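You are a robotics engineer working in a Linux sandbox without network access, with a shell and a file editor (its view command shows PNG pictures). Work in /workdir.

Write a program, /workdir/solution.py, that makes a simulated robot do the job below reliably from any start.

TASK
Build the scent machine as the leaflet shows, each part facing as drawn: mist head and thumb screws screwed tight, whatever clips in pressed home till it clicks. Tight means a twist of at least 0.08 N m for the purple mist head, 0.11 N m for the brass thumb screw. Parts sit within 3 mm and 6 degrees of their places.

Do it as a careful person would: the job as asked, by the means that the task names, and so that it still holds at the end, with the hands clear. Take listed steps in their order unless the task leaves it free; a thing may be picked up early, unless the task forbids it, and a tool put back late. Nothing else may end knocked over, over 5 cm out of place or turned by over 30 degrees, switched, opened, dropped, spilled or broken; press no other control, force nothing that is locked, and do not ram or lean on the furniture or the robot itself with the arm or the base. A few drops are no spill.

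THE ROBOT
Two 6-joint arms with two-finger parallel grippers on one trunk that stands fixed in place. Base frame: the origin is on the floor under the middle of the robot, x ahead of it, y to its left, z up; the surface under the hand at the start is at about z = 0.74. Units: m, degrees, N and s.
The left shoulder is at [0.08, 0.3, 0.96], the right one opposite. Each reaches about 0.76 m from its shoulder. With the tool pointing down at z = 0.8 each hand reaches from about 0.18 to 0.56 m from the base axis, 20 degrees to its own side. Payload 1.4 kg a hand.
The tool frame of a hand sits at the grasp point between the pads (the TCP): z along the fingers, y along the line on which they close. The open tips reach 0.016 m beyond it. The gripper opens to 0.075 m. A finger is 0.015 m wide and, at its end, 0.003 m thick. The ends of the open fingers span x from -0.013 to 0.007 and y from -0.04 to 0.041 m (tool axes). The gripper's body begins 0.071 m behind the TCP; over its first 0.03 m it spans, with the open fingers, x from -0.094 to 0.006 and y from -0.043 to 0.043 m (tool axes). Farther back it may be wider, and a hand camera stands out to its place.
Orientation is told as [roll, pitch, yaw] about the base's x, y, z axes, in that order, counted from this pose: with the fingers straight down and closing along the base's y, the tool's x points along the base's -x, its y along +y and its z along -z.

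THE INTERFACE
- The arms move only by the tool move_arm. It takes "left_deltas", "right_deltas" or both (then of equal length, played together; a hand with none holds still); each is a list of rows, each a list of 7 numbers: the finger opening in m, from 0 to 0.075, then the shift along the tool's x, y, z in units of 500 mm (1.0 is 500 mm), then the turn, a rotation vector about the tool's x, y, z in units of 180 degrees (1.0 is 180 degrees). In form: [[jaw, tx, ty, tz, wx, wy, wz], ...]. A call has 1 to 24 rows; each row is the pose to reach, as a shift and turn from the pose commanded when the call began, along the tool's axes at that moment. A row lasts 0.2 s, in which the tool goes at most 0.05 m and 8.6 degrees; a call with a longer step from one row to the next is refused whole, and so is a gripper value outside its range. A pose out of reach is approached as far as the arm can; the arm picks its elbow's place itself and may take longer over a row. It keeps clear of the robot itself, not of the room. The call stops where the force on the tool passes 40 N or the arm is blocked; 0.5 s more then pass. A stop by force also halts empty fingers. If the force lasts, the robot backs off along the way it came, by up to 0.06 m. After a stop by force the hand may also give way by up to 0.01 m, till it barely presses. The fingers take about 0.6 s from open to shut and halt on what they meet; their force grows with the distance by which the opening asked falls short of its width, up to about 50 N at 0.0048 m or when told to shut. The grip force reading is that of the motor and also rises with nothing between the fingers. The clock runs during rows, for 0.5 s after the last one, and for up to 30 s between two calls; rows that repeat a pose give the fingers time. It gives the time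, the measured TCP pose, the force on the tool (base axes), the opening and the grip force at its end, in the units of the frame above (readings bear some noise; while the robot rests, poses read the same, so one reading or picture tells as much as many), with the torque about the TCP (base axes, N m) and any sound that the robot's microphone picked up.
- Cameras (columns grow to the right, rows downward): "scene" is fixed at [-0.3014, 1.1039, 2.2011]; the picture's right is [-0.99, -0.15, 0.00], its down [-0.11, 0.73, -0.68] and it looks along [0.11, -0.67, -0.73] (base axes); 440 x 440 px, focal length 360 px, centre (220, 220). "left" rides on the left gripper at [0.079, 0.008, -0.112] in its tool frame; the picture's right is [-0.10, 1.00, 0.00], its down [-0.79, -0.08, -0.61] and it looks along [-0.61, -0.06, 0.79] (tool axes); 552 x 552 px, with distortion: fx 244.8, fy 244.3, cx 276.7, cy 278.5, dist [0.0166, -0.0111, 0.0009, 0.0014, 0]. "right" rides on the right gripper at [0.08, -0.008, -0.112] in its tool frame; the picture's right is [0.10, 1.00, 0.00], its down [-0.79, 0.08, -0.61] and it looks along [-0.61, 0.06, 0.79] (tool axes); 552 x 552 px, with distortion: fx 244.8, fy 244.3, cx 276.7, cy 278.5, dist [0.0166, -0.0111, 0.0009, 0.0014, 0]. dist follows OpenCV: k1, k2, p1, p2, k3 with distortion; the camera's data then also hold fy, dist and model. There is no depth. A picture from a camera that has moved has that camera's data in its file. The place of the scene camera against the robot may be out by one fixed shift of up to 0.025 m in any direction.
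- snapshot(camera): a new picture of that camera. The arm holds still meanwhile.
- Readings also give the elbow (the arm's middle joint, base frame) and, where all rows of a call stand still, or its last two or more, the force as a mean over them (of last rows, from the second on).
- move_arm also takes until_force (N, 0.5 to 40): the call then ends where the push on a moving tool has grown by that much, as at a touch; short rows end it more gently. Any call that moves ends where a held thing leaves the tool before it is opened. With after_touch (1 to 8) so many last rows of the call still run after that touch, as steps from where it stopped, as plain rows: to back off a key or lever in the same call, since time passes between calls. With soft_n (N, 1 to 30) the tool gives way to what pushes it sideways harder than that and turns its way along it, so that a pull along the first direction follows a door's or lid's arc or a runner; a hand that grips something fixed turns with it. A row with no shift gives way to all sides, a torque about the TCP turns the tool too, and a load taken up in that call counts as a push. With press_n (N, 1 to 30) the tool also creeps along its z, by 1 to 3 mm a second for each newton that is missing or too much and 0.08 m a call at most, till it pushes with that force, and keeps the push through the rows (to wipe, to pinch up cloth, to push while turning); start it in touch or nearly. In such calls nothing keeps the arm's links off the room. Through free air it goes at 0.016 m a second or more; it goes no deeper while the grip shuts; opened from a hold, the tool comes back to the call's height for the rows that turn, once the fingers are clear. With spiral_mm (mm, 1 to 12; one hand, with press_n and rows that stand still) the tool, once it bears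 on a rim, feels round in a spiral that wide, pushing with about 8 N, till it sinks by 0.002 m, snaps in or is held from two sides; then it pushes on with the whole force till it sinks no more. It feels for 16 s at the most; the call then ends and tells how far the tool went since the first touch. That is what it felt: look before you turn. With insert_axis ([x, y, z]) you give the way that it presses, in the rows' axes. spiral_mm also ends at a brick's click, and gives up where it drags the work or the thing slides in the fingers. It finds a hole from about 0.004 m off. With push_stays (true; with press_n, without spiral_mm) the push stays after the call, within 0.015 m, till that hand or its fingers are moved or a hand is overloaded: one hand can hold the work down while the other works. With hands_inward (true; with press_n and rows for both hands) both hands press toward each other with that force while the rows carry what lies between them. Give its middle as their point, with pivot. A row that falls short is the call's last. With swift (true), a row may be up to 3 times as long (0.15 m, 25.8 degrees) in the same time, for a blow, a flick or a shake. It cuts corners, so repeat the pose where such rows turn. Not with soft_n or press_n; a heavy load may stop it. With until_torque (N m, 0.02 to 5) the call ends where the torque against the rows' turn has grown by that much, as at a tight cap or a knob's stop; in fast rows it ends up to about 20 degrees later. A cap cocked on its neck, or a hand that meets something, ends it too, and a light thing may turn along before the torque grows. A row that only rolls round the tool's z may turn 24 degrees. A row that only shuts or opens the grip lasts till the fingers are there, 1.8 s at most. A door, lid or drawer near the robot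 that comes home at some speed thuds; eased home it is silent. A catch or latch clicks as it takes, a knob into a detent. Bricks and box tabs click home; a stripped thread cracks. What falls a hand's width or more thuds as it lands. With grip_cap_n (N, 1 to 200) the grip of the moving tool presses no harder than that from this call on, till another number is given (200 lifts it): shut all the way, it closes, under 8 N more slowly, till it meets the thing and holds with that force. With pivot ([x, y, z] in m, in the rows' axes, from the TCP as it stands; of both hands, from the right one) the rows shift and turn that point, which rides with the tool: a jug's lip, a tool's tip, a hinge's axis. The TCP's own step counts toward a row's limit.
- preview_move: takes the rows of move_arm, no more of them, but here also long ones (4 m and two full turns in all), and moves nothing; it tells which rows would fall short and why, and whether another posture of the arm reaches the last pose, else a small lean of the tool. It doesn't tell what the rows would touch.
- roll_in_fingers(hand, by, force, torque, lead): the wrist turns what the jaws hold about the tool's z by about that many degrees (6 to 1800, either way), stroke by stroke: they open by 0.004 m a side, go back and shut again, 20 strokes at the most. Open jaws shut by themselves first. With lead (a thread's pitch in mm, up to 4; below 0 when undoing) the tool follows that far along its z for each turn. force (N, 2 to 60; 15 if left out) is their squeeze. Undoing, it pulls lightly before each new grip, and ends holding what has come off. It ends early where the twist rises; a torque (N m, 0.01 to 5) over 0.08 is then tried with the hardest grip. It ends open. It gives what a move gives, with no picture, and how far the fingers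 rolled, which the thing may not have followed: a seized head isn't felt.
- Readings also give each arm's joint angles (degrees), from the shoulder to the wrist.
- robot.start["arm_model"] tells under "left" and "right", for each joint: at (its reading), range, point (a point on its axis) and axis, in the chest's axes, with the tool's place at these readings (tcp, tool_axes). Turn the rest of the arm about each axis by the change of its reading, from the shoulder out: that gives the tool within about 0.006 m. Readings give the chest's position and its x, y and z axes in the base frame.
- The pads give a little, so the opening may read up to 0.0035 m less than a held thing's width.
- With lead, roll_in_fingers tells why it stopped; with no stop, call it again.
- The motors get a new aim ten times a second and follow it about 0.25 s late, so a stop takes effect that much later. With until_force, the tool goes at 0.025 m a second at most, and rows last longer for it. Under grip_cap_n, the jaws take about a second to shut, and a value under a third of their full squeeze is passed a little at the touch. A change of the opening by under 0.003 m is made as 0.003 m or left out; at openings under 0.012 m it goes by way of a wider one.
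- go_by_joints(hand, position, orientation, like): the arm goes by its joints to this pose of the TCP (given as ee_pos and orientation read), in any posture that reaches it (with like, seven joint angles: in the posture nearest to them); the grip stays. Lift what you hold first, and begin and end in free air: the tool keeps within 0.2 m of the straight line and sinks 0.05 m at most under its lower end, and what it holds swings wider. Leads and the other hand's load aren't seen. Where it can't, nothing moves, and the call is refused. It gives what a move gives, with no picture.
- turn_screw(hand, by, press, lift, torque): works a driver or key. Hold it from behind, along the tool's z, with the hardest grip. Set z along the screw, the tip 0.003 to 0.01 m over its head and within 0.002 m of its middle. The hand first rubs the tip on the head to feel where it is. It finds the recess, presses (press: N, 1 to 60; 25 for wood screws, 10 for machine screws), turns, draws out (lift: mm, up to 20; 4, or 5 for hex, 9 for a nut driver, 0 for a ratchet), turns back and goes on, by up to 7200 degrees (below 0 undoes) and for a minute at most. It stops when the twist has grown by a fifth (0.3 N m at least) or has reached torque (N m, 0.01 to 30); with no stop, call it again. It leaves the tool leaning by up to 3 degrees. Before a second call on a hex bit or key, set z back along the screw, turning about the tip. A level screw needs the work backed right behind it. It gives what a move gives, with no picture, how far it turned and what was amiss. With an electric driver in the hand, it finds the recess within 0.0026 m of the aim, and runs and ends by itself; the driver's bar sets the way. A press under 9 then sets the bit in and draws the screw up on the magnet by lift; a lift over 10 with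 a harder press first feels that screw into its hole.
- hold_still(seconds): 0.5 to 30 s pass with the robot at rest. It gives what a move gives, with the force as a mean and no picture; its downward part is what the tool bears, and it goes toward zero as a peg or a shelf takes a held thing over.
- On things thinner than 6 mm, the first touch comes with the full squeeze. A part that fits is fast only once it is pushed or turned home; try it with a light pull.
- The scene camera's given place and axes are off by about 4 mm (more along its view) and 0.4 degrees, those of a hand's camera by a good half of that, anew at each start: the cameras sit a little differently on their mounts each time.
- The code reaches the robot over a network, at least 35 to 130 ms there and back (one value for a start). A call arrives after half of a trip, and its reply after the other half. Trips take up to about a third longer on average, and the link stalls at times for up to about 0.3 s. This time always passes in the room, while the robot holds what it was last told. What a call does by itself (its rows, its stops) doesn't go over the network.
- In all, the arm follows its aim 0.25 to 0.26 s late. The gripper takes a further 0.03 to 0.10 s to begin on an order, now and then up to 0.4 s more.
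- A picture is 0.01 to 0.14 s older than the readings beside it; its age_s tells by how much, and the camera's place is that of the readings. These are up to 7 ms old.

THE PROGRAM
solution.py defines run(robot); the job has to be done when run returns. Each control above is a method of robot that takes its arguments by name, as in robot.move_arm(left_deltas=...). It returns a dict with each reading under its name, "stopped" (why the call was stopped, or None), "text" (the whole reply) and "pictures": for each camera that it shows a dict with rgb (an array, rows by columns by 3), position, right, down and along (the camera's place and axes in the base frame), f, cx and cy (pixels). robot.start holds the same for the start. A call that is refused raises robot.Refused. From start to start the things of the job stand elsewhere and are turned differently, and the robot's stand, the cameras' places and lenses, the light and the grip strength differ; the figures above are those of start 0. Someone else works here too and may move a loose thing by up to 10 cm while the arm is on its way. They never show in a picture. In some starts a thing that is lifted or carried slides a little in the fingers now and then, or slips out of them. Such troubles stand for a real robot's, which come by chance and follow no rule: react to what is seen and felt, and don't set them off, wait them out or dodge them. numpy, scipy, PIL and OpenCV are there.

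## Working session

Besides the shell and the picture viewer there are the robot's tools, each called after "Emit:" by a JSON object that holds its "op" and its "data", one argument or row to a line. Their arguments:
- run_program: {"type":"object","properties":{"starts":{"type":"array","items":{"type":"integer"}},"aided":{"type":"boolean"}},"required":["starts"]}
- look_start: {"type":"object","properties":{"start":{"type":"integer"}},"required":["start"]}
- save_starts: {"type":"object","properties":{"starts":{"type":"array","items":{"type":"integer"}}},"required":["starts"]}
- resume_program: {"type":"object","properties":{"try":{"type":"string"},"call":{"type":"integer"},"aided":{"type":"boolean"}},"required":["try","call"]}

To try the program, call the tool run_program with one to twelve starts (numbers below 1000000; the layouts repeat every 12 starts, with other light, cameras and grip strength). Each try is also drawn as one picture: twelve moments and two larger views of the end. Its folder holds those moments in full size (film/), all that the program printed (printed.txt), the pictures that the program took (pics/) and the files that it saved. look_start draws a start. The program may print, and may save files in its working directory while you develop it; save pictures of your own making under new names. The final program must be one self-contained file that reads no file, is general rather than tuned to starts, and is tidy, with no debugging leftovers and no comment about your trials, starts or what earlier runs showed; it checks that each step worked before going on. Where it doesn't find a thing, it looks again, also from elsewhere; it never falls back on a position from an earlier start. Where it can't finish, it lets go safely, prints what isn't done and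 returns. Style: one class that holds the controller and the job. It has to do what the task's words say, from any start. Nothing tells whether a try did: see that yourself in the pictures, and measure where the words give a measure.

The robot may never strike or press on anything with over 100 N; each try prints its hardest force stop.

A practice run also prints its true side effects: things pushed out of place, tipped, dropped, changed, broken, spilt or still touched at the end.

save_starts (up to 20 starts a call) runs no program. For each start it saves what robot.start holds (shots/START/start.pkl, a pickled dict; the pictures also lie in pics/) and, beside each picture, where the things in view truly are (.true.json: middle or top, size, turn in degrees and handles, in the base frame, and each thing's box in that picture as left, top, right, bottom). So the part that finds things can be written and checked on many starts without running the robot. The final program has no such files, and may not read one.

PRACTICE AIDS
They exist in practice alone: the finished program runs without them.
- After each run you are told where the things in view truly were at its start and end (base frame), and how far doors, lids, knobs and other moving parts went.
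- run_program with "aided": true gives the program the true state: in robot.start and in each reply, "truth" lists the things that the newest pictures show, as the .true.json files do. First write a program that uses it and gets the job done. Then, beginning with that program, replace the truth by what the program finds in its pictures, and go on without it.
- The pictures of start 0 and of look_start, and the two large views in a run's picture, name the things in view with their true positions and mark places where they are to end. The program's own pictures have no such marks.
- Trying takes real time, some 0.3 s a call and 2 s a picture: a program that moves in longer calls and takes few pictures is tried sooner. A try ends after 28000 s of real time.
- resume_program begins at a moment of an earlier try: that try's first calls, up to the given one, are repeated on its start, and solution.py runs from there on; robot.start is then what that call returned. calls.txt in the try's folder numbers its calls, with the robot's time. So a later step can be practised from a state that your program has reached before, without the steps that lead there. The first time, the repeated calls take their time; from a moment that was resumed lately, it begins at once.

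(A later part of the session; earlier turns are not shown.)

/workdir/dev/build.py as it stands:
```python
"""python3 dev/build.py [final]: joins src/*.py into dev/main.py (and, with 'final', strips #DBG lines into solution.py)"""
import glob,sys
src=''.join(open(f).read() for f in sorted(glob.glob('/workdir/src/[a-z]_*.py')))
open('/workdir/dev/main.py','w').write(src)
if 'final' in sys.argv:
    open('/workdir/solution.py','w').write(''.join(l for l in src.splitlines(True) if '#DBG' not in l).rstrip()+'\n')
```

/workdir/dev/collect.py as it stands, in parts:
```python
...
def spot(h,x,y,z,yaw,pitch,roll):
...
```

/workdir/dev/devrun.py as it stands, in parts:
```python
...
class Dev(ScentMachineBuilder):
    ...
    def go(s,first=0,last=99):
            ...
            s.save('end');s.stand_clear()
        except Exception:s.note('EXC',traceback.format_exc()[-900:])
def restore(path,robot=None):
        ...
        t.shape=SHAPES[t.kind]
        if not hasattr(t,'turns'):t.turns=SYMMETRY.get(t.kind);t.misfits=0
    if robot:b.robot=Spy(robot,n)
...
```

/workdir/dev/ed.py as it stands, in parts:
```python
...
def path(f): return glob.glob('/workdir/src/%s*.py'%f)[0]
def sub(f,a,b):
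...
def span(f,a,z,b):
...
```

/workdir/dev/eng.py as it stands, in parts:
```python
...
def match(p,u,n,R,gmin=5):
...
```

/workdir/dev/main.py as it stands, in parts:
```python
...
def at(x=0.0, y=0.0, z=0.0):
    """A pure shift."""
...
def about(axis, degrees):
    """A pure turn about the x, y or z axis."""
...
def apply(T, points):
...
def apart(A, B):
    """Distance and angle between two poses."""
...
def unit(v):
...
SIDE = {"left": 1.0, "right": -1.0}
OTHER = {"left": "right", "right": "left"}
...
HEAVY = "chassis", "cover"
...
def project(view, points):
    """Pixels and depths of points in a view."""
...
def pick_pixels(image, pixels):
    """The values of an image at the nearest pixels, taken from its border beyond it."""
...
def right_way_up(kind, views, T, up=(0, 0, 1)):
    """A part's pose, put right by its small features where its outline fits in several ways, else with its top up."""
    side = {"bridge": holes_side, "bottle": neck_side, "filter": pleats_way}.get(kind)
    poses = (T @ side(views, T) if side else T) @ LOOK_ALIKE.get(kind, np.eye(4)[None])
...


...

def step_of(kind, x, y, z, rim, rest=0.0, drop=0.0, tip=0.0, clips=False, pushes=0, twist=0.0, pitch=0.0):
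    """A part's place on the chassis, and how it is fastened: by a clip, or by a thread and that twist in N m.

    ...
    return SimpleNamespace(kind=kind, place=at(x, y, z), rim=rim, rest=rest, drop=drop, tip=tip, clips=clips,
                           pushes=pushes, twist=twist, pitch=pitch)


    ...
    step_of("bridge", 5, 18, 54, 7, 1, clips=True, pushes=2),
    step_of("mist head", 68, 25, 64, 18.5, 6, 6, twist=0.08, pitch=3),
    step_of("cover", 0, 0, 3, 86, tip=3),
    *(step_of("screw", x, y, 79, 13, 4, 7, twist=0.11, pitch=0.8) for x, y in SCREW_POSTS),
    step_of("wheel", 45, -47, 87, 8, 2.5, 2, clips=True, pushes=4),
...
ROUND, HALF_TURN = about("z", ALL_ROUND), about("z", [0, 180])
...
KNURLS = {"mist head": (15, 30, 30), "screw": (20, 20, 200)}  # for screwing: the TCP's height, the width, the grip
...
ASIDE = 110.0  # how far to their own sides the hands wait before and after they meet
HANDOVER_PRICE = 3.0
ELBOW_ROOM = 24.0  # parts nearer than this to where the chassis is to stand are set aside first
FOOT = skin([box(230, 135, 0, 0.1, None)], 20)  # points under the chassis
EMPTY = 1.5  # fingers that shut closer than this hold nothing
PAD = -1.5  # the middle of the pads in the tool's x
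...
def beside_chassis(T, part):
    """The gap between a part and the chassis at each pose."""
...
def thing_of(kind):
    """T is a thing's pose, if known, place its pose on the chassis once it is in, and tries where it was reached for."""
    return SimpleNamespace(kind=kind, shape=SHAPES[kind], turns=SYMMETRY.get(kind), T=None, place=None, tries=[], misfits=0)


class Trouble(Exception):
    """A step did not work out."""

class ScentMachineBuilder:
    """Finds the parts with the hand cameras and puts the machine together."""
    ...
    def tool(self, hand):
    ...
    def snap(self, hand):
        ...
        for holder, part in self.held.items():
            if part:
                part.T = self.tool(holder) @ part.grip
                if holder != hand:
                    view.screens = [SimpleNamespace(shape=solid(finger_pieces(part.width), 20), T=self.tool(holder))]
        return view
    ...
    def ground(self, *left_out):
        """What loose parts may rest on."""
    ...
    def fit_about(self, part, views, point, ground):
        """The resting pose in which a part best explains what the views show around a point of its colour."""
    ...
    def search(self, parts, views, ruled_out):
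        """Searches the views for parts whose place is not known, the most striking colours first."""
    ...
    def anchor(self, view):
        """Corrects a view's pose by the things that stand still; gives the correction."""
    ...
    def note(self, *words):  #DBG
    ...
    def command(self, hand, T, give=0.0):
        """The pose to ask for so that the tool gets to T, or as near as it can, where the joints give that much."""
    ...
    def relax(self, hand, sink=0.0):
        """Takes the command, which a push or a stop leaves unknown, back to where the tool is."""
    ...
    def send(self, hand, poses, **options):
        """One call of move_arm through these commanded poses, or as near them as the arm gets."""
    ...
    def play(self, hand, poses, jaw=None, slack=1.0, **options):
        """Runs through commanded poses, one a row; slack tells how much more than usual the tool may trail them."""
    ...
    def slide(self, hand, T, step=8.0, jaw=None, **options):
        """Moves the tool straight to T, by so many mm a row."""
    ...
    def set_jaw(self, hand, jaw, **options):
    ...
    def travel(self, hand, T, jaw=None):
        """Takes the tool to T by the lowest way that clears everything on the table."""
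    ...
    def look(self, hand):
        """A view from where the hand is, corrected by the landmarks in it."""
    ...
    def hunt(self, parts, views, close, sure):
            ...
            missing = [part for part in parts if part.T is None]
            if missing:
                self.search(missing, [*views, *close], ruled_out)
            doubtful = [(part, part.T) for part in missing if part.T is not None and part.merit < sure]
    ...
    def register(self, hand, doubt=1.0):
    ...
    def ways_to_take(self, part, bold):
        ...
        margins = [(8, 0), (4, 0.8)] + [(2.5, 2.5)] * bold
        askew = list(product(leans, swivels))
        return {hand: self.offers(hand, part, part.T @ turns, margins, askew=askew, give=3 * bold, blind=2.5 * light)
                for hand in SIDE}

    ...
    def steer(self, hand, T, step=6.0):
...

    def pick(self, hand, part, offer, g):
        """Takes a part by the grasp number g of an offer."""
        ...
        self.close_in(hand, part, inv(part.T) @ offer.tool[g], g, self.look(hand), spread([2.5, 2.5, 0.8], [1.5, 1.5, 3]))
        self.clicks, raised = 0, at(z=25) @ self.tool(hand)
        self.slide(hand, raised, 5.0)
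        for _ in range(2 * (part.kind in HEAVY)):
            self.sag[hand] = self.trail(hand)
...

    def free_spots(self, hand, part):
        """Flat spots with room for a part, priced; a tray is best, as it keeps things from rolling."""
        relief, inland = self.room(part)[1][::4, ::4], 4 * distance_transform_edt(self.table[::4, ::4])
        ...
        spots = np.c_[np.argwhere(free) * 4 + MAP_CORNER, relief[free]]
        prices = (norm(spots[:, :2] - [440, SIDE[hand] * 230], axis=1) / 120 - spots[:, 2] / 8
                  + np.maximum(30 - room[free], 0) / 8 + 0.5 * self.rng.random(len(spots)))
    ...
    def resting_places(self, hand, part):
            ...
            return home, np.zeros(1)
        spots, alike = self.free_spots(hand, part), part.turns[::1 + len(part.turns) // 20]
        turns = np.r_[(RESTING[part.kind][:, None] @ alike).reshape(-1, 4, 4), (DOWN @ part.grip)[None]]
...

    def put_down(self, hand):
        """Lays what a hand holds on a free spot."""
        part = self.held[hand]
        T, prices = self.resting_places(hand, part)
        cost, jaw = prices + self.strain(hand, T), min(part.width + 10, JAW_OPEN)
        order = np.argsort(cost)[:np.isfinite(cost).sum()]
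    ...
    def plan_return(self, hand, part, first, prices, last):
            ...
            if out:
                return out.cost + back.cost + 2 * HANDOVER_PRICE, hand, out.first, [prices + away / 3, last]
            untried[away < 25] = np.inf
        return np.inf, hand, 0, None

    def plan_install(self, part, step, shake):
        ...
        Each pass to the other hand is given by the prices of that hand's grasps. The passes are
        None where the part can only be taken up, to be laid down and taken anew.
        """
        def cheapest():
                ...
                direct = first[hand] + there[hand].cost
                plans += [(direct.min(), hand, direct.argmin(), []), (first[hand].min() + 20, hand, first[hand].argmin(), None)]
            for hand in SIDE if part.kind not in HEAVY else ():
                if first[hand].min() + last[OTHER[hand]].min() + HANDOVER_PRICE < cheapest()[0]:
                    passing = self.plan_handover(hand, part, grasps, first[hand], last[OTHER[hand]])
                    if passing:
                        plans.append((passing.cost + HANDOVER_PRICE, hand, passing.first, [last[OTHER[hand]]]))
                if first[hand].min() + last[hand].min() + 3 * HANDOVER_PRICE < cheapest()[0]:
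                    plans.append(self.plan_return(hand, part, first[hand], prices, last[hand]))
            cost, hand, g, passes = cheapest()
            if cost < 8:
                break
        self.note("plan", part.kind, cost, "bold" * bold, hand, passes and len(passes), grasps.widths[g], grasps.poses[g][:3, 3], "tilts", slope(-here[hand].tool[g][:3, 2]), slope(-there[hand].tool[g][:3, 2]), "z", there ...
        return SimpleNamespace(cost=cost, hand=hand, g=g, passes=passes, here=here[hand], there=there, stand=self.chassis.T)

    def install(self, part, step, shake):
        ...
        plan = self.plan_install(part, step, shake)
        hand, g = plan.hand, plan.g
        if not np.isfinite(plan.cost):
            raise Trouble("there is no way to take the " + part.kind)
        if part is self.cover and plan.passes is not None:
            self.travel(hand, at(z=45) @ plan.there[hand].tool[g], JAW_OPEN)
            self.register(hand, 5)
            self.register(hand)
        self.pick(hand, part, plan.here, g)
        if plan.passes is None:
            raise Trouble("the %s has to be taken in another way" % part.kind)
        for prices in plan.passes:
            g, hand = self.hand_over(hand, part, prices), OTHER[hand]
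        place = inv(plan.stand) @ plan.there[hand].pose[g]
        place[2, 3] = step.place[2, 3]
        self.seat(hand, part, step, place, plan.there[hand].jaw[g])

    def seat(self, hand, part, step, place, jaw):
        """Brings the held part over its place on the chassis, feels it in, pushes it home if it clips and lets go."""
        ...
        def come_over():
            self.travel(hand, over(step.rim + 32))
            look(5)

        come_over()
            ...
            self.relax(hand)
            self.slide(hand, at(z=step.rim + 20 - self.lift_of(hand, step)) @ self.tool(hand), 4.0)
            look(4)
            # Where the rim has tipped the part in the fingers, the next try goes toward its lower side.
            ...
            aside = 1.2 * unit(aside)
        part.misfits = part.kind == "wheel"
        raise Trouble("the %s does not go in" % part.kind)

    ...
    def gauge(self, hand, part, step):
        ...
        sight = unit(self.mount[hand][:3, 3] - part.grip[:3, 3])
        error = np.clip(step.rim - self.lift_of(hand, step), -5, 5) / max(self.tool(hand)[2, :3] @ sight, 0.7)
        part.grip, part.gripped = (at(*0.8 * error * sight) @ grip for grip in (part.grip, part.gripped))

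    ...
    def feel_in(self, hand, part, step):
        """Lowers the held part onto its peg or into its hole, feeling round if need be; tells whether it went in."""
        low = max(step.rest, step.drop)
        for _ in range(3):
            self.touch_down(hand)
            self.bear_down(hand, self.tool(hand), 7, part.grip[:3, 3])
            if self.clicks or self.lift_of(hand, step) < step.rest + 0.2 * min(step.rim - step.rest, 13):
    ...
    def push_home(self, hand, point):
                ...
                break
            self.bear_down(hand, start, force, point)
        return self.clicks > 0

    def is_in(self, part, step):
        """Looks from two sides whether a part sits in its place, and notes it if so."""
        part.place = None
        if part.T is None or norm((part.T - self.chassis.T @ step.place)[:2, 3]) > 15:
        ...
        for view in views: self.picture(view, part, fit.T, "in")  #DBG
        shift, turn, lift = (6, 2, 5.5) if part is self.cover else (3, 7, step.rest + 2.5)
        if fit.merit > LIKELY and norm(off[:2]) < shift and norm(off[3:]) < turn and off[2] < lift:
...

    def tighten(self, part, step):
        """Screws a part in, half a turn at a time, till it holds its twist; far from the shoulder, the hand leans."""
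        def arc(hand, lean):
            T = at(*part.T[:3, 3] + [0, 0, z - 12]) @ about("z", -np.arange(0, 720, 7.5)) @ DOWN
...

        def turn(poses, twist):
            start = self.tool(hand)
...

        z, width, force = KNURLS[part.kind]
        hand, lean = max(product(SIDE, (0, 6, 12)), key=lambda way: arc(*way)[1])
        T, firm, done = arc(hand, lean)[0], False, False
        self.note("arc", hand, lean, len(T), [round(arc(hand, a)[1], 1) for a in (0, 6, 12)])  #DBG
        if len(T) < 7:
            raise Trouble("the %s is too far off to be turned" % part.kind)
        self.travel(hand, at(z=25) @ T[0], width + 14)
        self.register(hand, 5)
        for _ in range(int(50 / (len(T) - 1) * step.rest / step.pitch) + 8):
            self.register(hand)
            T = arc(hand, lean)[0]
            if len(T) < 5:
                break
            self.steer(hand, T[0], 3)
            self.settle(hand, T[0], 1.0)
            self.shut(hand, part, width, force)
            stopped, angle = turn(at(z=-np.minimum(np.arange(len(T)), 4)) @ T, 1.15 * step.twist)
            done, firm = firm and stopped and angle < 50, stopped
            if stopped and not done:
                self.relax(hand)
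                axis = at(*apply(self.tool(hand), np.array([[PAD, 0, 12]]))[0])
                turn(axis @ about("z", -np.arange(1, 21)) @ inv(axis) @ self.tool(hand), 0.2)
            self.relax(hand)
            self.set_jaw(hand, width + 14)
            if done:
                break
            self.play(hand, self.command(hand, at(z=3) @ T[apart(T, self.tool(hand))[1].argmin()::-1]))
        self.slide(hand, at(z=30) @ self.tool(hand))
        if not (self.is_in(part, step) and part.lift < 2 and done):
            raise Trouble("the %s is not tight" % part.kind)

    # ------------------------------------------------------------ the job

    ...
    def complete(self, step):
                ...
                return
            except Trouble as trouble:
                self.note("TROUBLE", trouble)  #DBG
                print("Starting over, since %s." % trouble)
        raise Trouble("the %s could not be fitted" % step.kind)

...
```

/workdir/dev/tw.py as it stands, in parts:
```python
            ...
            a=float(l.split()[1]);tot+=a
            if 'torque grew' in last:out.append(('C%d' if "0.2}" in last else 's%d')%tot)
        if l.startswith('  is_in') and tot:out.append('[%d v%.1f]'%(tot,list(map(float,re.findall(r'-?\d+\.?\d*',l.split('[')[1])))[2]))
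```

```bash
cd /workdir; for d in runs/046_start5[4-9] runs/047_start6[013457]; do awk -v F=${d: -2} '/STEP 13/{f=1} f&&/register 5/&&!a{a=$0} f&&/TRUE\(ch\) cover/&&!t{t=$0} f&&/  lift/&&!b{b=$0} END{if(a)print F,a,b,t}' $d/log.txt | tr -s ' ' | cut -c1-150; done; python3 dev/ins.py 047 screw,wheel,bridge,"mist head" | cut -c1-150 | grep -v "^67 mist"
```

```text
54 register 5 0.68 1310.69 [ 0.98 0.34 -0.19 -0.26 -0.06 -0. ] lift [ 1.09 -0.31 0.19] TRUE(ch) cover [ 1.02 0.98 142. ] yaw 0 tilt 1.0
56 register 5 0.69 1385.55 [ 0.28 1.33 1.7 -0.25 0. -0.07] lift [ 0.16 -0.76 1.28] TRUE(ch) cover [ 2.02 -0.96 142. ] yaw 0 tilt 0.0
57 register 5 0.64 1292.57 [ 1.9 -1.3 1.99 -0.28 0.32 0.46] lift [-0.23 0.1 2.54] TRUE(ch) cover [ -1. -1. 138.] yaw 1 tilt 1.0
58 register 5 0.73 1331.74 [ 0.45 -2.77 3.01 -0.31 -0.01 0.3 ] lift [ 0.84 -0.47 3.06] TRUE(ch) cover [ 1.98 -1.03 139. ] yaw 0 tilt 1.0
59 register 5 0.69 1299.05 [ 1.1 -3.97 0.96 -0.25 -0.02 0.14] lift [ 1.64 -1.02 12.2 ] TRUE(ch) cover [ 2. 1. 142.] yaw 0 tilt 0.0
60 register 5 0.76 1388.16 [ 0.33 -1.75 2.36 -0.28 0.39 0.48] lift [1.06 0.09 1.9 ] TRUE(ch) cover [ -1. -0.02 139. ] yaw 0 tilt 0.0
61 register 5 0.72 1304.60 [ 1.03 -1.48 2.47 -0.26 0.25 0.33] lift [ 1.24 -0.17 2.97] TRUE(ch) cover [ 1. -0.02 140. ] yaw 0 tilt 0.0
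63 register 5 0.59 892.40 [-1.88 -5.98 5.6 -0.79 0.04 0.07] lift [ 2.47 -2.78 17.57] TRUE(ch) cover [ 3.03 -0.89 136. ] yaw 0 tilt 1.0
64 register 5 0.67 1205.96 [ 2.38 -0.66 2.72 -0.3 0.14 0.46] lift [-0.43 -2.71 3.07] TRUE(ch) cover [ -0.98 1.02 139. ] yaw 0 tilt 0.0
65 register 5 0.70 1330.42 [-0.51 -1.59 1.84 -0.24 0.19 0.9 ] lift [ 0.74 -0.56 1.63] TRUE(ch) cover [ 1. 0.02 141. ] yaw 0 tilt 0.0
67 register 5 0.73 1335.45 [ 1.27 -3.52 2.04 -0.18 -0.08 0.2 ] lift [ 1.22 -0.62 1.16] TRUE(ch) cover [ 0.71 1.22 140. ] yaw 0 tilt 1.0
60 bridge #979  [ 3.7 17.07 67. ] yaw -180 tilt 1.0 | -0.9 b13 b19 b25   TROUBLE the left hand did not get through its mo
60 bridge #1040  [ 1.69 18.03 64. ] yaw -180 tilt 1.0 | 5.6 SP- 4.7 7.6 again
60 bridge #1051  [ 3.69 18.07 67. ] yaw -180 tilt 1.0 | -1.4 b13 snap b19 =>  1.24 0.90 [ 0.23 -0.35 -0.61 -0
61 bridge #851  [ 5.31 17.91 67. ] yaw 0 tilt 0.0 | -3.1 b13 snap b19 =>  1.31 0.89 [ 0.26 -0.04 -0.47 -0
63 bridge #931  [ 8.37 18.3 76. ] yaw 0 tilt 33.0 | 6.5 SANK 2.1 b13 b19 b25 snap b31 =>  1.34 0.91 [ 0.79 0.16 -0.53 -0.
64 bridge #1069  [ 6.28 15.89 63. ] yaw 0 tilt 1.0 | -1.5 b13 snap b19 =>  1.26 0.85 [ 0.22 0.26 -0.34 0.2
65 bridge #966  [ 6.7 17.12 67. ] yaw -180 tilt 1.0 | -2.7 b13 snap b19 =>  1.24 0.84 [ 0.25 0.24 -0.59 0.0
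67 bridge #894  [ 5. 19. 69.] yaw -180 tilt 2.0 | -3.2 b13 snap b19 =>  1.24 0.83 [-0.03 -0.14 0.44 1.1
68 bridge #809  [ 8. 18. 68.] yaw -180 tilt 0.0 | 4.6 SANK 1.0 b13 b19 b25 snap   TROUBLE the right hand did not get through its m
60 mist head #1095  [68.57 25.2 88. ] yaw -11 tilt 1.0 | 3.4 =>  1.10 0.62 [ 1.17 0.31 3.72 0.18
61 mist head #895  [68.44 24.81 96. ] yaw -103 tilt 1.0 | -4.6 =>  1.18 0.70 [ 1.07 0.64 3.68 0.12
63 mist head #974  [68.19 24.39 87. ] yaw 35 tilt 4.0 | 3.8 =>  1.14 0.66 [ 0.55 -0.29 3.78 0.1
64 mist head #1109  [68.44 24.81 98. ] yaw 77 tilt 1.0 | -5.3 =>  1.23 0.71 [ 0.33 0.69 4.04 0.64
65 mist head #1007  [71.61 23.25 95. ] yaw -180 tilt 1.0 | -2.5 =>  1.13 0.67 [-0.06 -0.03 4.38 0.3
60 screw #1246  [-33.89 50.42 98. ] yaw -27 tilt 4.0 | 10.3 11.3
60 screw #1253  [-34.87 49.4 95. ] yaw -27 tilt 4.0 | 7.5 SP- 8.1 =>  1.24 0.81 [-0.19 0.35 4.79 -0.3
60 screw #1424  [ 95.88 -49.33 97. ] yaw -156 tilt 8.0 | 10.8 12.6
60 screw #1436  [ 94.82 -46.35 94. ] yaw -156 tilt 8.0 | 13.5 SP- 12.9 13.7 again
60 screw #1451  [ 94.84 -47.35 95. ] yaw -156 tilt 8.0 | 12.4 12.9
60 screw #1460  [ 92.84 -47.39 95. ] yaw -156 tilt 8.0 | 13.0 SANK 7.9 =>  1.33 0.83 [0.08 0.19 4.21 0.39 
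61 screw #1043  [-37.21 45.66 101. ] yaw -169 tilt 7.0 | 8.0 12.0
61 screw #1053  [-34.19 46.6 95. ] yaw -169 tilt 7.0 | 4.9 =>  1.37 0.87 [ 1.16 -0.36 3.98 -0.
61 screw #1248  [ 95.15 -49.67 99. ] yaw -96 tilt 7.0 | 10.1 10.6
61 screw #1257  [ 97.18 -47.7 93. ] yaw -96 tilt 7.0 | 12.5 SP- 8.8 11.2 again
61 screw #1271  [ 98.18 -47.72 97. ] yaw -96 tilt 7.0 | 10.4 10.9
61 screw #1281  [ 98.23 -44.72 95. ] yaw -96 tilt 7.0 | 12.4 SP- 12.0 13.7 again
61 screw #1296  [ 97.2 -46.7 98. ] yaw -96 tilt 8.0 | 9.9 10.4
61 screw #1305  [ 97.22 -45.7 94. ] yaw -95 tilt 8.0 | 12.4 SP- 12.1 13.7 again
61 screw #1324  [100.3 -40.76 98. ] yaw -94 tilt 11.0 | 9.9 10.2
61 screw #1336  [103.34 -38.81 94. ] yaw -94 tilt 11.0 | 12.8 SP- 11.3 13.6 again
61 screw #1357  [104.36 -37.83 97. ] yaw -94 tilt 11.0 | 10.3 10.6
61 screw #1368  [104.44 -32.83 95. ] yaw -94 tilt 11.0 | 11.9 SP- 10.2 12.3 again
61 screw #1420  [ 98.16 -48.72 99. ] yaw -127 tilt 4.0 | 8.4 12.1
61 screw #1430  [ 98.16 -48.72 94. ] yaw -127 tilt 4.0 | 4.5 =>  1.34 0.86 [ 0.74 -0.49 4.24 -0.
63 screw #1824  [-31.63 49.41 98. ] yaw -115 tilt 1.0 | 9.9 12.4
63 screw #1834  [-32.68 50.36 95. ] yaw -115 tilt 1.0 | 6.0 SP- 6.3 =>  1.36 0.88 [ 0.36 0.28 4.43 0.37
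63 screw #1957  [-33.57 48.31 81. ] yaw -128 tilt 0.0 | 10.9 12.6
63 screw #1968  [-33.57 48.31 81. ] yaw -128 tilt 0.0 | 13.2 SP- 13.1 13.7 again
63 screw #1987  [-33.57 48.31 81. ] yaw -128 tilt 0.0 | 12.4 12.9
63 screw #1995  [-33.57 48.31 81. ] yaw -128 tilt 0.0 | 6.6 SP- 5.7 =>  1.34 0.88 [ 0.26 0.23 4.32 0.46
64 screw #1281  [-31.16 48.55 96. ] yaw 74 tilt 1.0 | 12.2 12.8
64 screw #1291  [-30.14 49.53 96. ] yaw 74 tilt 0.0 | 11.5 SP- 10.8 13.4 again
64 screw #1313  [-32.14 49.57 98. ] yaw 73 tilt 1.0 | 12.4 12.8
64 screw #1320  [-31.16 48.55 95. ] yaw 73 tilt 1.0 | 3.4 =>  1.33 0.83 [ 0.91 0.34 3.82 0.43
64 screw #1532  [-34.16 48.6 80. ] yaw -22 tilt 0.0 | 11.6 11.8
64 screw #1541  [-34.16 48.6 80. ] yaw -22 tilt 0.0 | 3.0 =>  1.31 0.82 [ 0.92 0.46 5.69 -0.7
65 screw #1159  [-35.87 49.38 96. ] yaw 79 tilt 1.0 | 17.0 15.9
65 screw #1168  [-31.83 47.45 100. ] yaw 79 tilt 2.0 | 0.9 =>  1.27 0.79 [ 0.87 0.99 3.37 0.35
65 screw #1373  [-32.85 48.43 81. ] yaw 70 tilt 0.0 | 11.1 12.1
65 screw #1384  [-33.85 48.42 81. ] yaw 70 tilt 0.0 | 6.5 SP- 6.4 =>  1.28 0.83 [ 0.27 0.15 4.62 0.14
67 screw #1807  [-32.07 46.28 97. ] yaw -49 tilt 2.0 | 10.3 11.8
67 screw #1817  [-33.55 47.95 91. ] yaw -48 tilt 3.0 | 8.2 SP- 8.4 =>  1.12 0.73 [ 1.29 1.09 4.45 -1.8
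67 screw #2028  [-33.55 47.95 81. ] yaw 49 tilt 0.0 | 12.2 12.5
67 screw #2037  [-33.55 47.95 81. ] yaw 49 tilt 0.0 | 4.7 =>  1.17 0.78 [ 0.63 -1.03 5.61 -0.
60 wheel #1615  [ 43.83 -47.24 102. ] yaw 6 tilt 1.0 | -2.3 b13 snap b19 =>  1.32 0.85 [ 0.72 -0.08 1.32 0.3
61 wheel #1877  [ 41. -49. 102.] yaw 44 tilt 8.0 | 4.3 SP- 3.9 b13 b19 b25 b31 4.3 again
61 wheel #1898  [ 42. -48. 103.] yaw 44 tilt 8.0 | 3.9 SP- 3.7 b13 b19 b25 b31 5.1 again
61 wheel #1921  [ 44. -48. 104.] yaw 44 tilt 7.0 | -3.5 b13 b19 b25 b31 -4.4 again
61 wheel #1944  [ 40. -48. 105.] yaw 44 tilt 8.0 | 3.5 b13 b19 b25 b31 4.1 again
61 wheel #1962  [ 41. -46. 104.] yaw 44 tilt 8.0 | -3.8 =>  1.30 0.82 [ 1.21 -1.2 0.97 0.32
63 wheel #2191  [ 43.61 -48.78 99. ] yaw -31 tilt 6.0 | -0.2 b13 b19 b25   TROUBLE the left hand did not get through its mo
63 wheel #2235  [ 44.45 -45.74 103. ] yaw 27 tilt 6.0 | -4.1 b13 snap b19 =>  1.10 0.75 [-0.02 -0.22 -0.25 -1
64 wheel #1733  [ 45. -46. 104.] yaw -157 tilt 0.0 | 6.0 SP- 4.8 7.1 again
64 wheel #1751  [ 45. -48. 102.] yaw -157 tilt 0.0 | -2.2 b13 snap b19 =>  1.24 0.80 [1.36 0.53 1.72 0.65 
65 wheel #1553  [ 46.65 -46.4 98. ] yaw 146 tilt 4.0 | 0.9 b13 snap b19 =>  1.26 0.78 [ 0.48 -0.09 0.25 0.4
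67 wheel #2239  [ 48.82 -46.97 99. ] yaw -136 tilt 178.0 | 8.4 SP- 7.9 10.0 again
67 wheel #2252  [ 49.78 -46.71 100. ] yaw -135 tilt 179.0 | 7.5 SP- 7.4 9.9 again
67 wheel #2271  [ 48.56 -46. 99. ] yaw -136 tilt 179.0 | 8.0 SP- 7.6 9.4 again
67 wheel #2292  [ 51.27 -48.38 101. ] yaw -136 tilt 178.0 | 7.9 SP- 7.1 9.3 again
67 wheel #2307  [ 48.11 -48.19 99. ] yaw -136 tilt 178.0 | 8.0 SP- 8.0 9.8 again
67 wheel #2368  [ 44.7 -47.03 99. ] yaw 66 tilt 2.0 | -0.4 b13 snap b19 =>  1.26 0.83 [ 0.2 -0.49 0.71 0.86
```

```bash
cd /workdir
grep -n -A16 "^def neck_side" src/d_search.py; grep -n -A7 "^def disc" src/b_shapes.py; cat dev/ed.py; grep -n "HEAVY =\|^SURE\|LIKELY =\|POSSIBLE" src/[b-f]*.py | head
```

```text
206:def neck_side(views, T):
207-    """The turn about its body that brings the bottle's model at T to have its neck where the views show it."""
208-    body, neck, _ = SHAPES["bottle"].pieces
209-    turns = at(z=-5) @ np.r_[about("x", [0, 90, 180, 270]), about("y", [90, 270])] @ at(z=5)
210-    points, scores = apply(T @ turns, skin([neck], 3)), 0.06 * (T @ turns)[:, 2, 2]
211-    for view in views:
212-        pixels = project(view, points)[0]
213-        beside = pick_pixels(view.free > outline_mask(view, [body], T, 1), pixels)
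214-        scores += (beside * (colour_table()[pick_pixels(view.codes, pixels), COLOUR_INDEX["brown"]] - 0.5)).mean(1)
215-    return turns[scores.argmax()]
216-
217-
218-def pleats_way(views, T):
219-    """The turn about its face that brings the filter's model at T to have its pleats run as the views show them."""
220-    steps, score = np.arange(-13, 13, 0.8), 0.3 * (abs(T[2, 2]) - abs(T[2, 0]))
221-    for view in views:
222-        facing = T[:3, 1] @ unit(view.T[:3, 3] - T[:3, 3])
"""sub(file, old, new): exact unique replacement in src/; span(file, start, end, new): replaces from start up to (not including) end"""
import glob
def path(f): return glob.glob('/workdir/src/%s*.py'%f)[0]
def sub(f,a,b):
    s=open(path(f)).read();assert s.count(a)==1,(f,s.count(a),a[:70]);open(path(f),'w').write(s.replace(a,b))
def span(f,a,z,b):
    s=open(path(f)).read();assert s.count(a)==1,(f,s.count(a),a[:70]);i=s.index(a);j=s.index(z,i+1) if z else len(s);open(path(f),'w').write(s[:i]+b+s[j:])
src/b_shapes.py:75:HEAVY = "chassis", "cover"
src/d_search.py:23:SURE, LIKELY, POSSIBLE = 1.0, 0.6, 0.45  # merits of a fit
```

```bash
cd /workdir/dev; python3 - <<'E'
from ed import *
# threads
sub('f','def step_of(kind, x, y, z, rim, rest=0.0, drop=0.0, tip=0.0, clips=False, pushes=0, twist=0.0, pitch=0.0):\n    """A part\'s place on the chassis, and how it is fastened: by a clip, or by a thread and that twist in N m.',
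 'def step_of(kind, x, y, z, rim, rest=0.0, drop=0.0, tip=0.0, clips=False, pushes=0, twist=0.0, thread=0.0):\n    """A part\'s place on the chassis, and its fastening: a clip, or a thread of so many degrees and that twist in N m.')
sub('f','twist=twist, pitch=pitch)','twist=twist, thread=thread)')
sub('f','twist=0.08, pitch=3)','twist=0.08, thread=720)')
sub('f','twist=0.11, pitch=0.8)','twist=0.11, thread=2185)')
sub('f','HANDOVER_PRICE = 3.0\n','HANDOVER_PRICE = 3.0\nRELAY_PRICE = 2.0\nSTUBBY = "wheel", "nozzle"  # best taken from straight above, and passed on by way of the table\n')
span('r','        def turn(poses, twist):','    # ------------------------------------------------------------ the job','''        z, width, force = KNURLS[part.kind]
        hand, lean = max(product(SIDE, (0, 6, 12)), key=lambda way: arc(*way)[1])
        T, stopped, firm = arc(hand, lean)[0], False, 0
        self.note("arc", hand, lean, len(T), [round(arc(hand, a)[1], 1) for a in (0, 6, 12)])  #DBG
        if len(T) < 7:
            raise Trouble("the %s is too far off to be turned" % part.kind)
        self.travel(hand, at(z=25) @ T[0], width + 14)
        self.register(hand, 5)
        for _ in range(int(step.thread / 7.5 / (len(T) - 1)) + 10):
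            self.register(hand)
            T, to_go = arc(hand, lean)[0], step.thread - part.turned
            if len(T) < 6:
                break
            self.steer(hand, T[0], 3)
            self.settle(hand, T[0], 1.0)
            self.shut(hand, part, width, force)
            # The joints' friction may stop a brisk stroke, so only slow ones count as a test.
            slow = stopped or -70 < to_go < 35
            angles = np.arange(1, 25) * 1.5 if slow else np.arange(1, len(T)) * 7.5
            angles = angles[slow | (to_go < 0) | (angles < to_go - 15)]
            stopped = self.twist(hand, part, angles, (1.8 if slow else 1.15) * step.twist)
            firm = firm + 1 if slow and stopped else 0
            self.set_jaw(hand, width + 14)
            if firm == 2 or part.turned > step.thread + 400:
                break
            self.play(hand, self.command(hand, at(z=3) @ T[apart(T, self.tool(hand))[1].argmin()::-1]))
        self.slide(hand, at(z=30) @ self.tool(hand))
        beyond = part.turned - step.thread
        if not (self.is_in(part, step) and part.lift < (2 if beyond > -60 else 0.3) and (firm == 2 or beyond > 400)):
            raise Trouble("the %s is not tight" % part.kind)

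''')
sub('r','''    def tighten(self, part, step):
        """Screws a part in, half a turn at a time, till it holds its twist; far from the shoulder, the hand leans."""
''','''    def twist(self, hand, part, angles, torque):
        """Turns a gripped part clockwise through these angles; tells whether that much torque stopped it."""
        self.relax(hand)
        start = self.tool(hand)
        axis = at(*apply(start, np.array([[PAD, 0, 12]]))[0])
        poses = at(z=-np.minimum(angles / 7.5, 4)) @ axis @ about("z", -angles) @ inv(axis) @ start
        self.send(hand, self.command(hand, poses), until_torque=torque)
        stopped = "torque" in (self.reading["stopped"] or "")
        part.turned += apart(start, self.tool(hand))[1]
        self.note("turned", apart(start, self.tool(hand))[1], self.tool(hand)[2, 3] - part.T[2, 3], self.reading[hand + "_torque"])  #DBG
        self.relax(hand)
        return stopped

    def tighten(self, part, step):
        """Screws a part in, half a turn at a time, till it holds more than its twist in two grips running.

        Far from the shoulder, the hand leans. A part that is all the way down, and still lets the
        hand go round, slips in the fingers, which takes more than its twist too.
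        """
''')
sub('m','tries=[], misfits=0)','tries=[],\n                           misfits=0, turned=0.0)')
# pushes
sub('r','''            self.bear_down(hand, start, force, point)
        return self.clicks > 0''','''            try:
                self.bear_down(hand, start, force, point)
            except Trouble:  # the robot ends a push that it takes for a collision
                self.relax(hand)
                break
        return self.clicks > 0''')
# gauge
sub('r','''        error = np.clip(step.rim - self.lift_of(hand, step), -5, 5) / max(self.tool(hand)[2, :3] @ sight, 0.7)
        part.grip, part.gripped = (at(*0.8 * error * sight) @ grip for grip in (part.grip, part.gripped))''',
'''        error = np.clip(step.rim - self.lift_of(hand, step), -5, 5) * (self.tool(hand)[2, :3] @ sight)
        part.grip, part.gripped = (at(*error * sight) @ grip for grip in (part.grip, part.gripped))''')
# cover drift, relay
sub('r','''        hand, g = plan.hand, plan.g
        if not np.isfinite''','''        hand, g, drift = plan.hand, plan.g, np.eye(4)
        if not np.isfinite''')
sub('r','''        if part is self.cover and plan.passes is not None:
''','''        if part is self.cover and plan.passes is not None:  # once it is held, the cover hides the chassis
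''')
sub('r','''            self.register(hand)
        self.pick(hand, part, plan.here, g)
        if plan.passes is None:
''','''            self.register(hand)
            drift = self.drift[hand]
        self.pick(hand, part, plan.here, g)
        if plan.passes is None:
            self.put_down(hand, plan.spot)
''')
sub('r','''        place[2, 3] = step.place[2, 3]
        self.seat(hand, part, step, place, plan.there[hand].jaw[g])

    def seat(self, hand, part, step, place, jaw):''','''        place[2, 3], part.turned = step.place[2, 3], 0.0
        self.seat(hand, part, step, place, plan.there[hand].jaw[g], drift)

    def seat(self, hand, part, step, place, jaw, drift):''')
sub('r','''            self.travel(hand, over(step.rim + 32))
            look(5)''','''            self.travel(hand, over(step.rim + 32))
            self.drift[hand] = drift
            look(5)''')
sub('r','''            self.slide(hand, at(z=step.rim + 20 - self.lift_of(hand, step)) @ self.tool(hand), 4.0)
''','''            self.lift_out(hand, step.rim + 20 - self.lift_of(hand, step))
''')
sub('r','''        low = max(step.rest, step.drop)
        self.touch_down(hand)
        lift = self.lift_of(hand, step)
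        if self.clicks or lift''','''        low = max(step.rest, step.drop) + 2 * (part is self.cover)
        self.touch_down(hand)
        lift = self.lift_of(hand, step)
        if self.clicks or lift''')
sub('r','(6, 2, 5.5) if part is self.cover','(6, 2, 8) if part is self.cover')
sub('r','''                return out.cost + back.cost + 2 * HANDOVER_PRICE, hand, out.first, [prices + away / 3, last]
            untried[away < 25] = np.inf
        return np.inf, hand, 0, None
''','''                return out.cost + back.cost + 2 * HANDOVER_PRICE, hand, out.first, [prices + away / 3, last], None
            untried[away < 25] = np.inf
        return np.inf, hand, 0, None, None

    def plan_relay(self, hand, part, first, last):
        """Ways to stand a part where the other hand can take it: for each, its cost, first grasp and spot."""
        for *spot, _ in self.free_spots(part, [420, 0])[:10]:
            T = at(*spot) @ at(z=-part.shape.corners[:, 2].min()) @ ROUND
            down, up = (prices + self.offers(h, part, T, [(8, 0), (4, 0.8)], upright=3).cost
                        for h, prices in ((hand, first), (OTHER[hand], last)))
            yield down.min() + up.min() + RELAY_PRICE, hand, down.argmin(), None, T
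''')
sub('r','''        None where the part can only be taken up, to be laid down and taken anew.''','''        None where the part is only taken up, to be laid down, on that spot if one is given, and taken anew.''')
sub('r','''                plans += [(direct.min(), hand, direct.argmin(), []), (first[hand].min() + 20, hand, first[hand].argmin(), None)]
            for hand in SIDE if part.kind not in HEAVY else ():
''','''                plans.append((direct.min(), hand, direct.argmin(), [], None))
                plans.append((first[hand].min() + 20, hand, first[hand].argmin(), None, None))
            for hand in SIDE if part.kind in STUBBY and part.T[2, 2] > 0.9 else ():
                if first[hand].min() + last[OTHER[hand]].min() + RELAY_PRICE < cheapest()[0]:
                    plans += self.plan_relay(hand, part, first[hand], last[OTHER[hand]])
            for hand in SIDE if part.kind not in HEAVY else ():
''')
sub('r','passing.first, [last[OTHER[hand]]]))','passing.first, [last[OTHER[hand]]], None))')
sub('r','cost, hand, g, passes = cheapest()','cost, hand, g, passes, spot = cheapest()')
sub('r','passes and len(passes), grasps','passes and len(passes) if spot is None else spot[0, :2, 3], grasps')
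sub('r','        return SimpleNamespace(cost=cost, hand=hand, g=g, passes=passes, here=here[hand], there=there, stand=self.chassis.T)','        return SimpleNamespace(cost=cost, hand=hand, g=g, passes=passes, spot=spot, here=here[hand], there=there,\n                               stand=self.chassis.T)')
sub('q','''        askew = list(product(leans, swivels))
        return {hand: self.offers(hand, part, part.T @ turns, margins, askew=askew, give=3 * bold, blind=2.5 * light)
                for hand in SIDE}''','''        askew, upright = list(product(leans, swivels)), 3 * (part.kind in STUBBY)
        return {hand: self.offers(hand, part, part.T @ turns, margins, 0.0, upright, askew, give=3 * bold, blind=2.5 * light)
                for hand in SIDE}''')
sub('q','''    def free_spots(self, hand, part):
        """Flat spots with room for a part, priced; a tray''','''    def free_spots(self, part, near):
        """Flat spots with room for a part, near that point, priced; a tray''')
sub('q','spots[:, :2] - [440, SIDE[hand] * 230]','spots[:, :2] - near')
sub('q','self.free_spots(hand, part), part','self.free_spots(part, [440, SIDE[hand] * 230]), part')
sub('q','''    def put_down(self, hand):
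        """Lays what a hand holds on a free spot."""
        part = self.held[hand]
        T, prices = self.resting_places(hand, part)
''','''    def put_down(self, hand, poses=None):
        """Lays what a hand holds on a free spot, or down at one of these poses."""
        part = self.held[hand]
        T, prices = self.resting_places(hand, part) if poses is None else (poses @ inv(part.grip), 0.0)
''')
# stuck parts
sub('q','''        self.clicks, raised = 0, at(z=25) @ self.tool(hand)
        self.slide(hand, raised, 5.0)
''','''        self.clicks, raised = 0, at(z=25) @ self.tool(hand)
        self.lift_out(hand, 25)
''')
sub('q','''    def pick(self, hand, part, offer, g):''','''    def lift_out(self, hand, rise):
        """Lifts the held part straight up, but leaves it in the machine if it is stuck there."""
        start, part = self.tool(hand), self.held[hand]
        inside = part.kind not in HEAVY and beside_chassis(self.chassis.T, part) < 0
        self.slide(hand, at(z=rise) @ start, 5.0)
        self.note("rose", rise, (self.tool(hand) - start)[2, 3])  #DBG
        if inside and (self.tool(hand) - start)[2, 3] < rise - 14:
            self.slide(hand, start, 5.0)
            self.let_go(hand, part.width + 10)
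            raise Trouble("the %s is stuck" % part.kind)

    def pick(self, hand, part, offer, g):''')
sub('q','''            if part:
                self.slide(hand, at(z=30) @ self.tool(hand), 5.0)
                self.put_down(hand)
''','''            if part and self.clicks:
                self.let_go(hand, part.width + 10)
            elif part:
                self.lift_out(hand, 30)
                self.put_down(hand)
''')
sub('p','''            if missing:
                self.search(''','''            if missing and (views or close):
                self.search(''')
# nozzle
sub('d','''"bottle": neck_side, "filter": pleats_way}''','''"bottle": neck_side, "filter": pleats_way, "nozzle": spout_side}''')
sub('d','''def pleats_way(views, T):''','''def spout_side(views, T):
    """The turn that stands the nozzle's upright model at T on its head, if near views show no spout on top."""
    spots, contrasts = apply(T, apply(about("z", np.arange(0, 360, 45)), np.array([[0.7, 0, 9.5], [3.9, 0, 9.5]]))), []
    for view in views:
        pixels, depth = project(view, spots)
        if T[2, 2] > 0.8 and depth.max() < 240 and pick_pixels(view.free, pixels).all():
            hole, ring = pick_pixels(view.image.sum(2), pixels).T
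            contrasts.append(1 - hole.mean() / np.percentile(ring, 25))
    print("spout", np.round(contrasts, 2))  #DBG
    return at(z=-4) @ about("x", 180) @ at(z=4) if contrasts and max(contrasts) < 0.2 else np.eye(4)


def pleats_way(views, T):''')
sub('r','''        part.misfits = part.kind == "wheel"
''','''        part.misfits = part.kind == "wheel"
''')
sub('r','''            except Trouble as trouble:
                self.note("TROUBLE", trouble)  #DBG
                print("Starting over, since %s." % trouble)
        raise Trouble("the %s could not be fitted" % step.kind)''','''            except MISHAPS as trouble:
                self.note("TROUBLE", trouble, "" if isinstance(trouble, Trouble) else "EXC " + __import__("traceback").format_exc()[-700:])  #DBG
                print("Starting over, since %s." % trouble)
        raise Trouble("the %s could not be fitted" % step.kind)''')
sub('m','''class ScentMachineBuilder:''','''MISHAPS = Trouble, ArithmeticError, LookupError, ValueError  # the others come from pictures that make no sense


class ScentMachineBuilder:''')
s=open(path('r')).read().replace('except Trouble as trouble','except MISHAPS as trouble');open(path('r'),'w').write(s)
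E
sed -i "s/if not hasattr(t,'turns'):t.turns=SYMMETRY.get(t.kind);t.misfits=0/vars(t).setdefault('turned',0.)/; s/except Exception:s.note('EXC',traceback.format_exc()\[-900:\])/except Exception:s.note('EXC',traceback.format_exc()[-900:]);s.stand_clear()/" devrun.py; sed -i 's/"0.2}" in last/("0.198" in last or "0.144" in last or "0.2}" in last)/' tw.py
cd ..; python3 dev/build.py; cat > dev/t_noz.py <<'E'
from rv import *
import main;main.print=print
for run in sys.argv[1:]:
    R=Run(run);L=open(R.d+'/log.txt').read().split('\n');sn=[];k=0
    for l in L:
        m=re.match(r'  snap #(\d+)',l)
        if m:sn.append(int(m.group(1)))
        if l.startswith('  examine nozzle') and sn[-1]>R.ck[-1][0] and k<7:
            k+=1;b,step=R.state(sn[-1]);V=[R.view(b,n) for n in sn[-2:]];p=b.parts[-1];p.T=None
            if None in V:continue
            for v in V:b.anchor(v)
            # the point that both cameras aim at
            A=[(v.T[:3,3],v.T[:3,:3]@unit(np.array([0,-0.42,1]))) for v in V];M=[np.eye(3)-np.outer(d,d) for o,d in A]
            pt=np.linalg.solve(sum(M),sum(m@o for m,(o,d) in zip(M,A)))
            f=b.fit_about(p,V,pt,b.ground(p))
            if f:print(run[-2:],sn[-1],f.T[:3,3].round(),'up %.2f merit %.2f'%(f.T[2,2],f.merit),end=' ');spout_side(V,f.T)
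E
cd dev; python3 t_noz.py 047_start64 047_start61 047_start60 047_start63 047_start65 047_start67 046_start54 046_start58 046_start59
```

```text
64 1770 [532.  82.  13.] up 1.00 merit 0.94 spout [0.79 0.67]
64 1815 [473. 236.  18.] up 1.00 merit 0.57 spout [-1.12 -0.59]
64 1819 [477. 227.  15.] up 1.00 merit 0.49 spout [-0.82 -0.2 ]
64 1973 [ 516. -298.   18.] up 1.00 merit 0.57 spout [-0.87 -0.43]
64 2141 [ 497. -291.   18.] up 0.08 merit 0.63 spout []
64 2301 [ 504. -297.   18.] up -0.02 merit 0.61 spout []
64 2428 [ 522. -301.   17.] up 1.00 merit 0.52 spout [-0.83 -0.13]
61 1995 [501.  86.  11.] up 1.00 merit 0.93 spout [0.71 0.7 ]
61 2012 [500.  74.  12.] up -0.00 merit 0.54 spout []
61 2044 [470. 231.  15.] up 1.00 merit 0.93 spout [0.88 0.85]
61 2096 [466. 224.  17.] up 1.00 merit 0.64 spout [-0.03  0.95]
61 2100 [546. 409.   9.] up 1.00 merit 0.24 spout [-0.09  0.21]
61 2104 [468. 224.  15.] up 1.00 merit 0.80 spout [0.88 0.9 ]
61 2115 [460. 247.  15.] up 1.00 merit 0.14 spout [-0.01 -0.03]
60 1634 [401. 342.  14.] up 1.00 merit 0.81 spout [0.73 0.68]
63 2254 [343.  92.  13.] up 1.00 merit 0.87 spout [0.73 0.77]
65 1570 [384.  98.  11.] up 1.00 merit 0.95 spout [0.75 0.8 ]
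67 2387 [398. 271.  10.] up 1.00 merit 1.08 spout [0.82 0.92]
54 1406 [595. 222.  10.] up 1.00 merit 0.78 spout [0.67 0.67]
58 1600 [420.  90.  11.] up 1.00 merit 1.01 spout [0.68 0.67]
58 1612 [419.  90.  10.] up 1.00 merit 0.98 spout [0.83 0.82]
58 1624 [423.  89.   8.] up 1.00 merit 0.77 spout [-0.42  0.72]
58 1636 [420.  89.  10.] up 1.00 merit 1.02 spout [0.56 0.7 ]
58 1648 [419.  89.  10.] up 1.00 merit 0.99 spout [0.89 0.88]
58 1660 [420.  89.  10.] up 1.00 merit 0.99 spout [0.41 0.45]Traceback (most recent call last):
  File "/workdir/dev/t_noz.py", line 9, in <module>
    k+=1;b,step=R.state(sn[-1]);V=[R.view(b,n) for n in sn[-2:]];p=b.parts[-1];p.T=None
                                   ~~~~~~^^^^^
  File "/workdir/dev/rv.py", line 19, in view
    p=raw.load(s.P[n]);h='left' if 'left' in s.P[n] else 'right'
               ~~~^^^
KeyError: 1510
```

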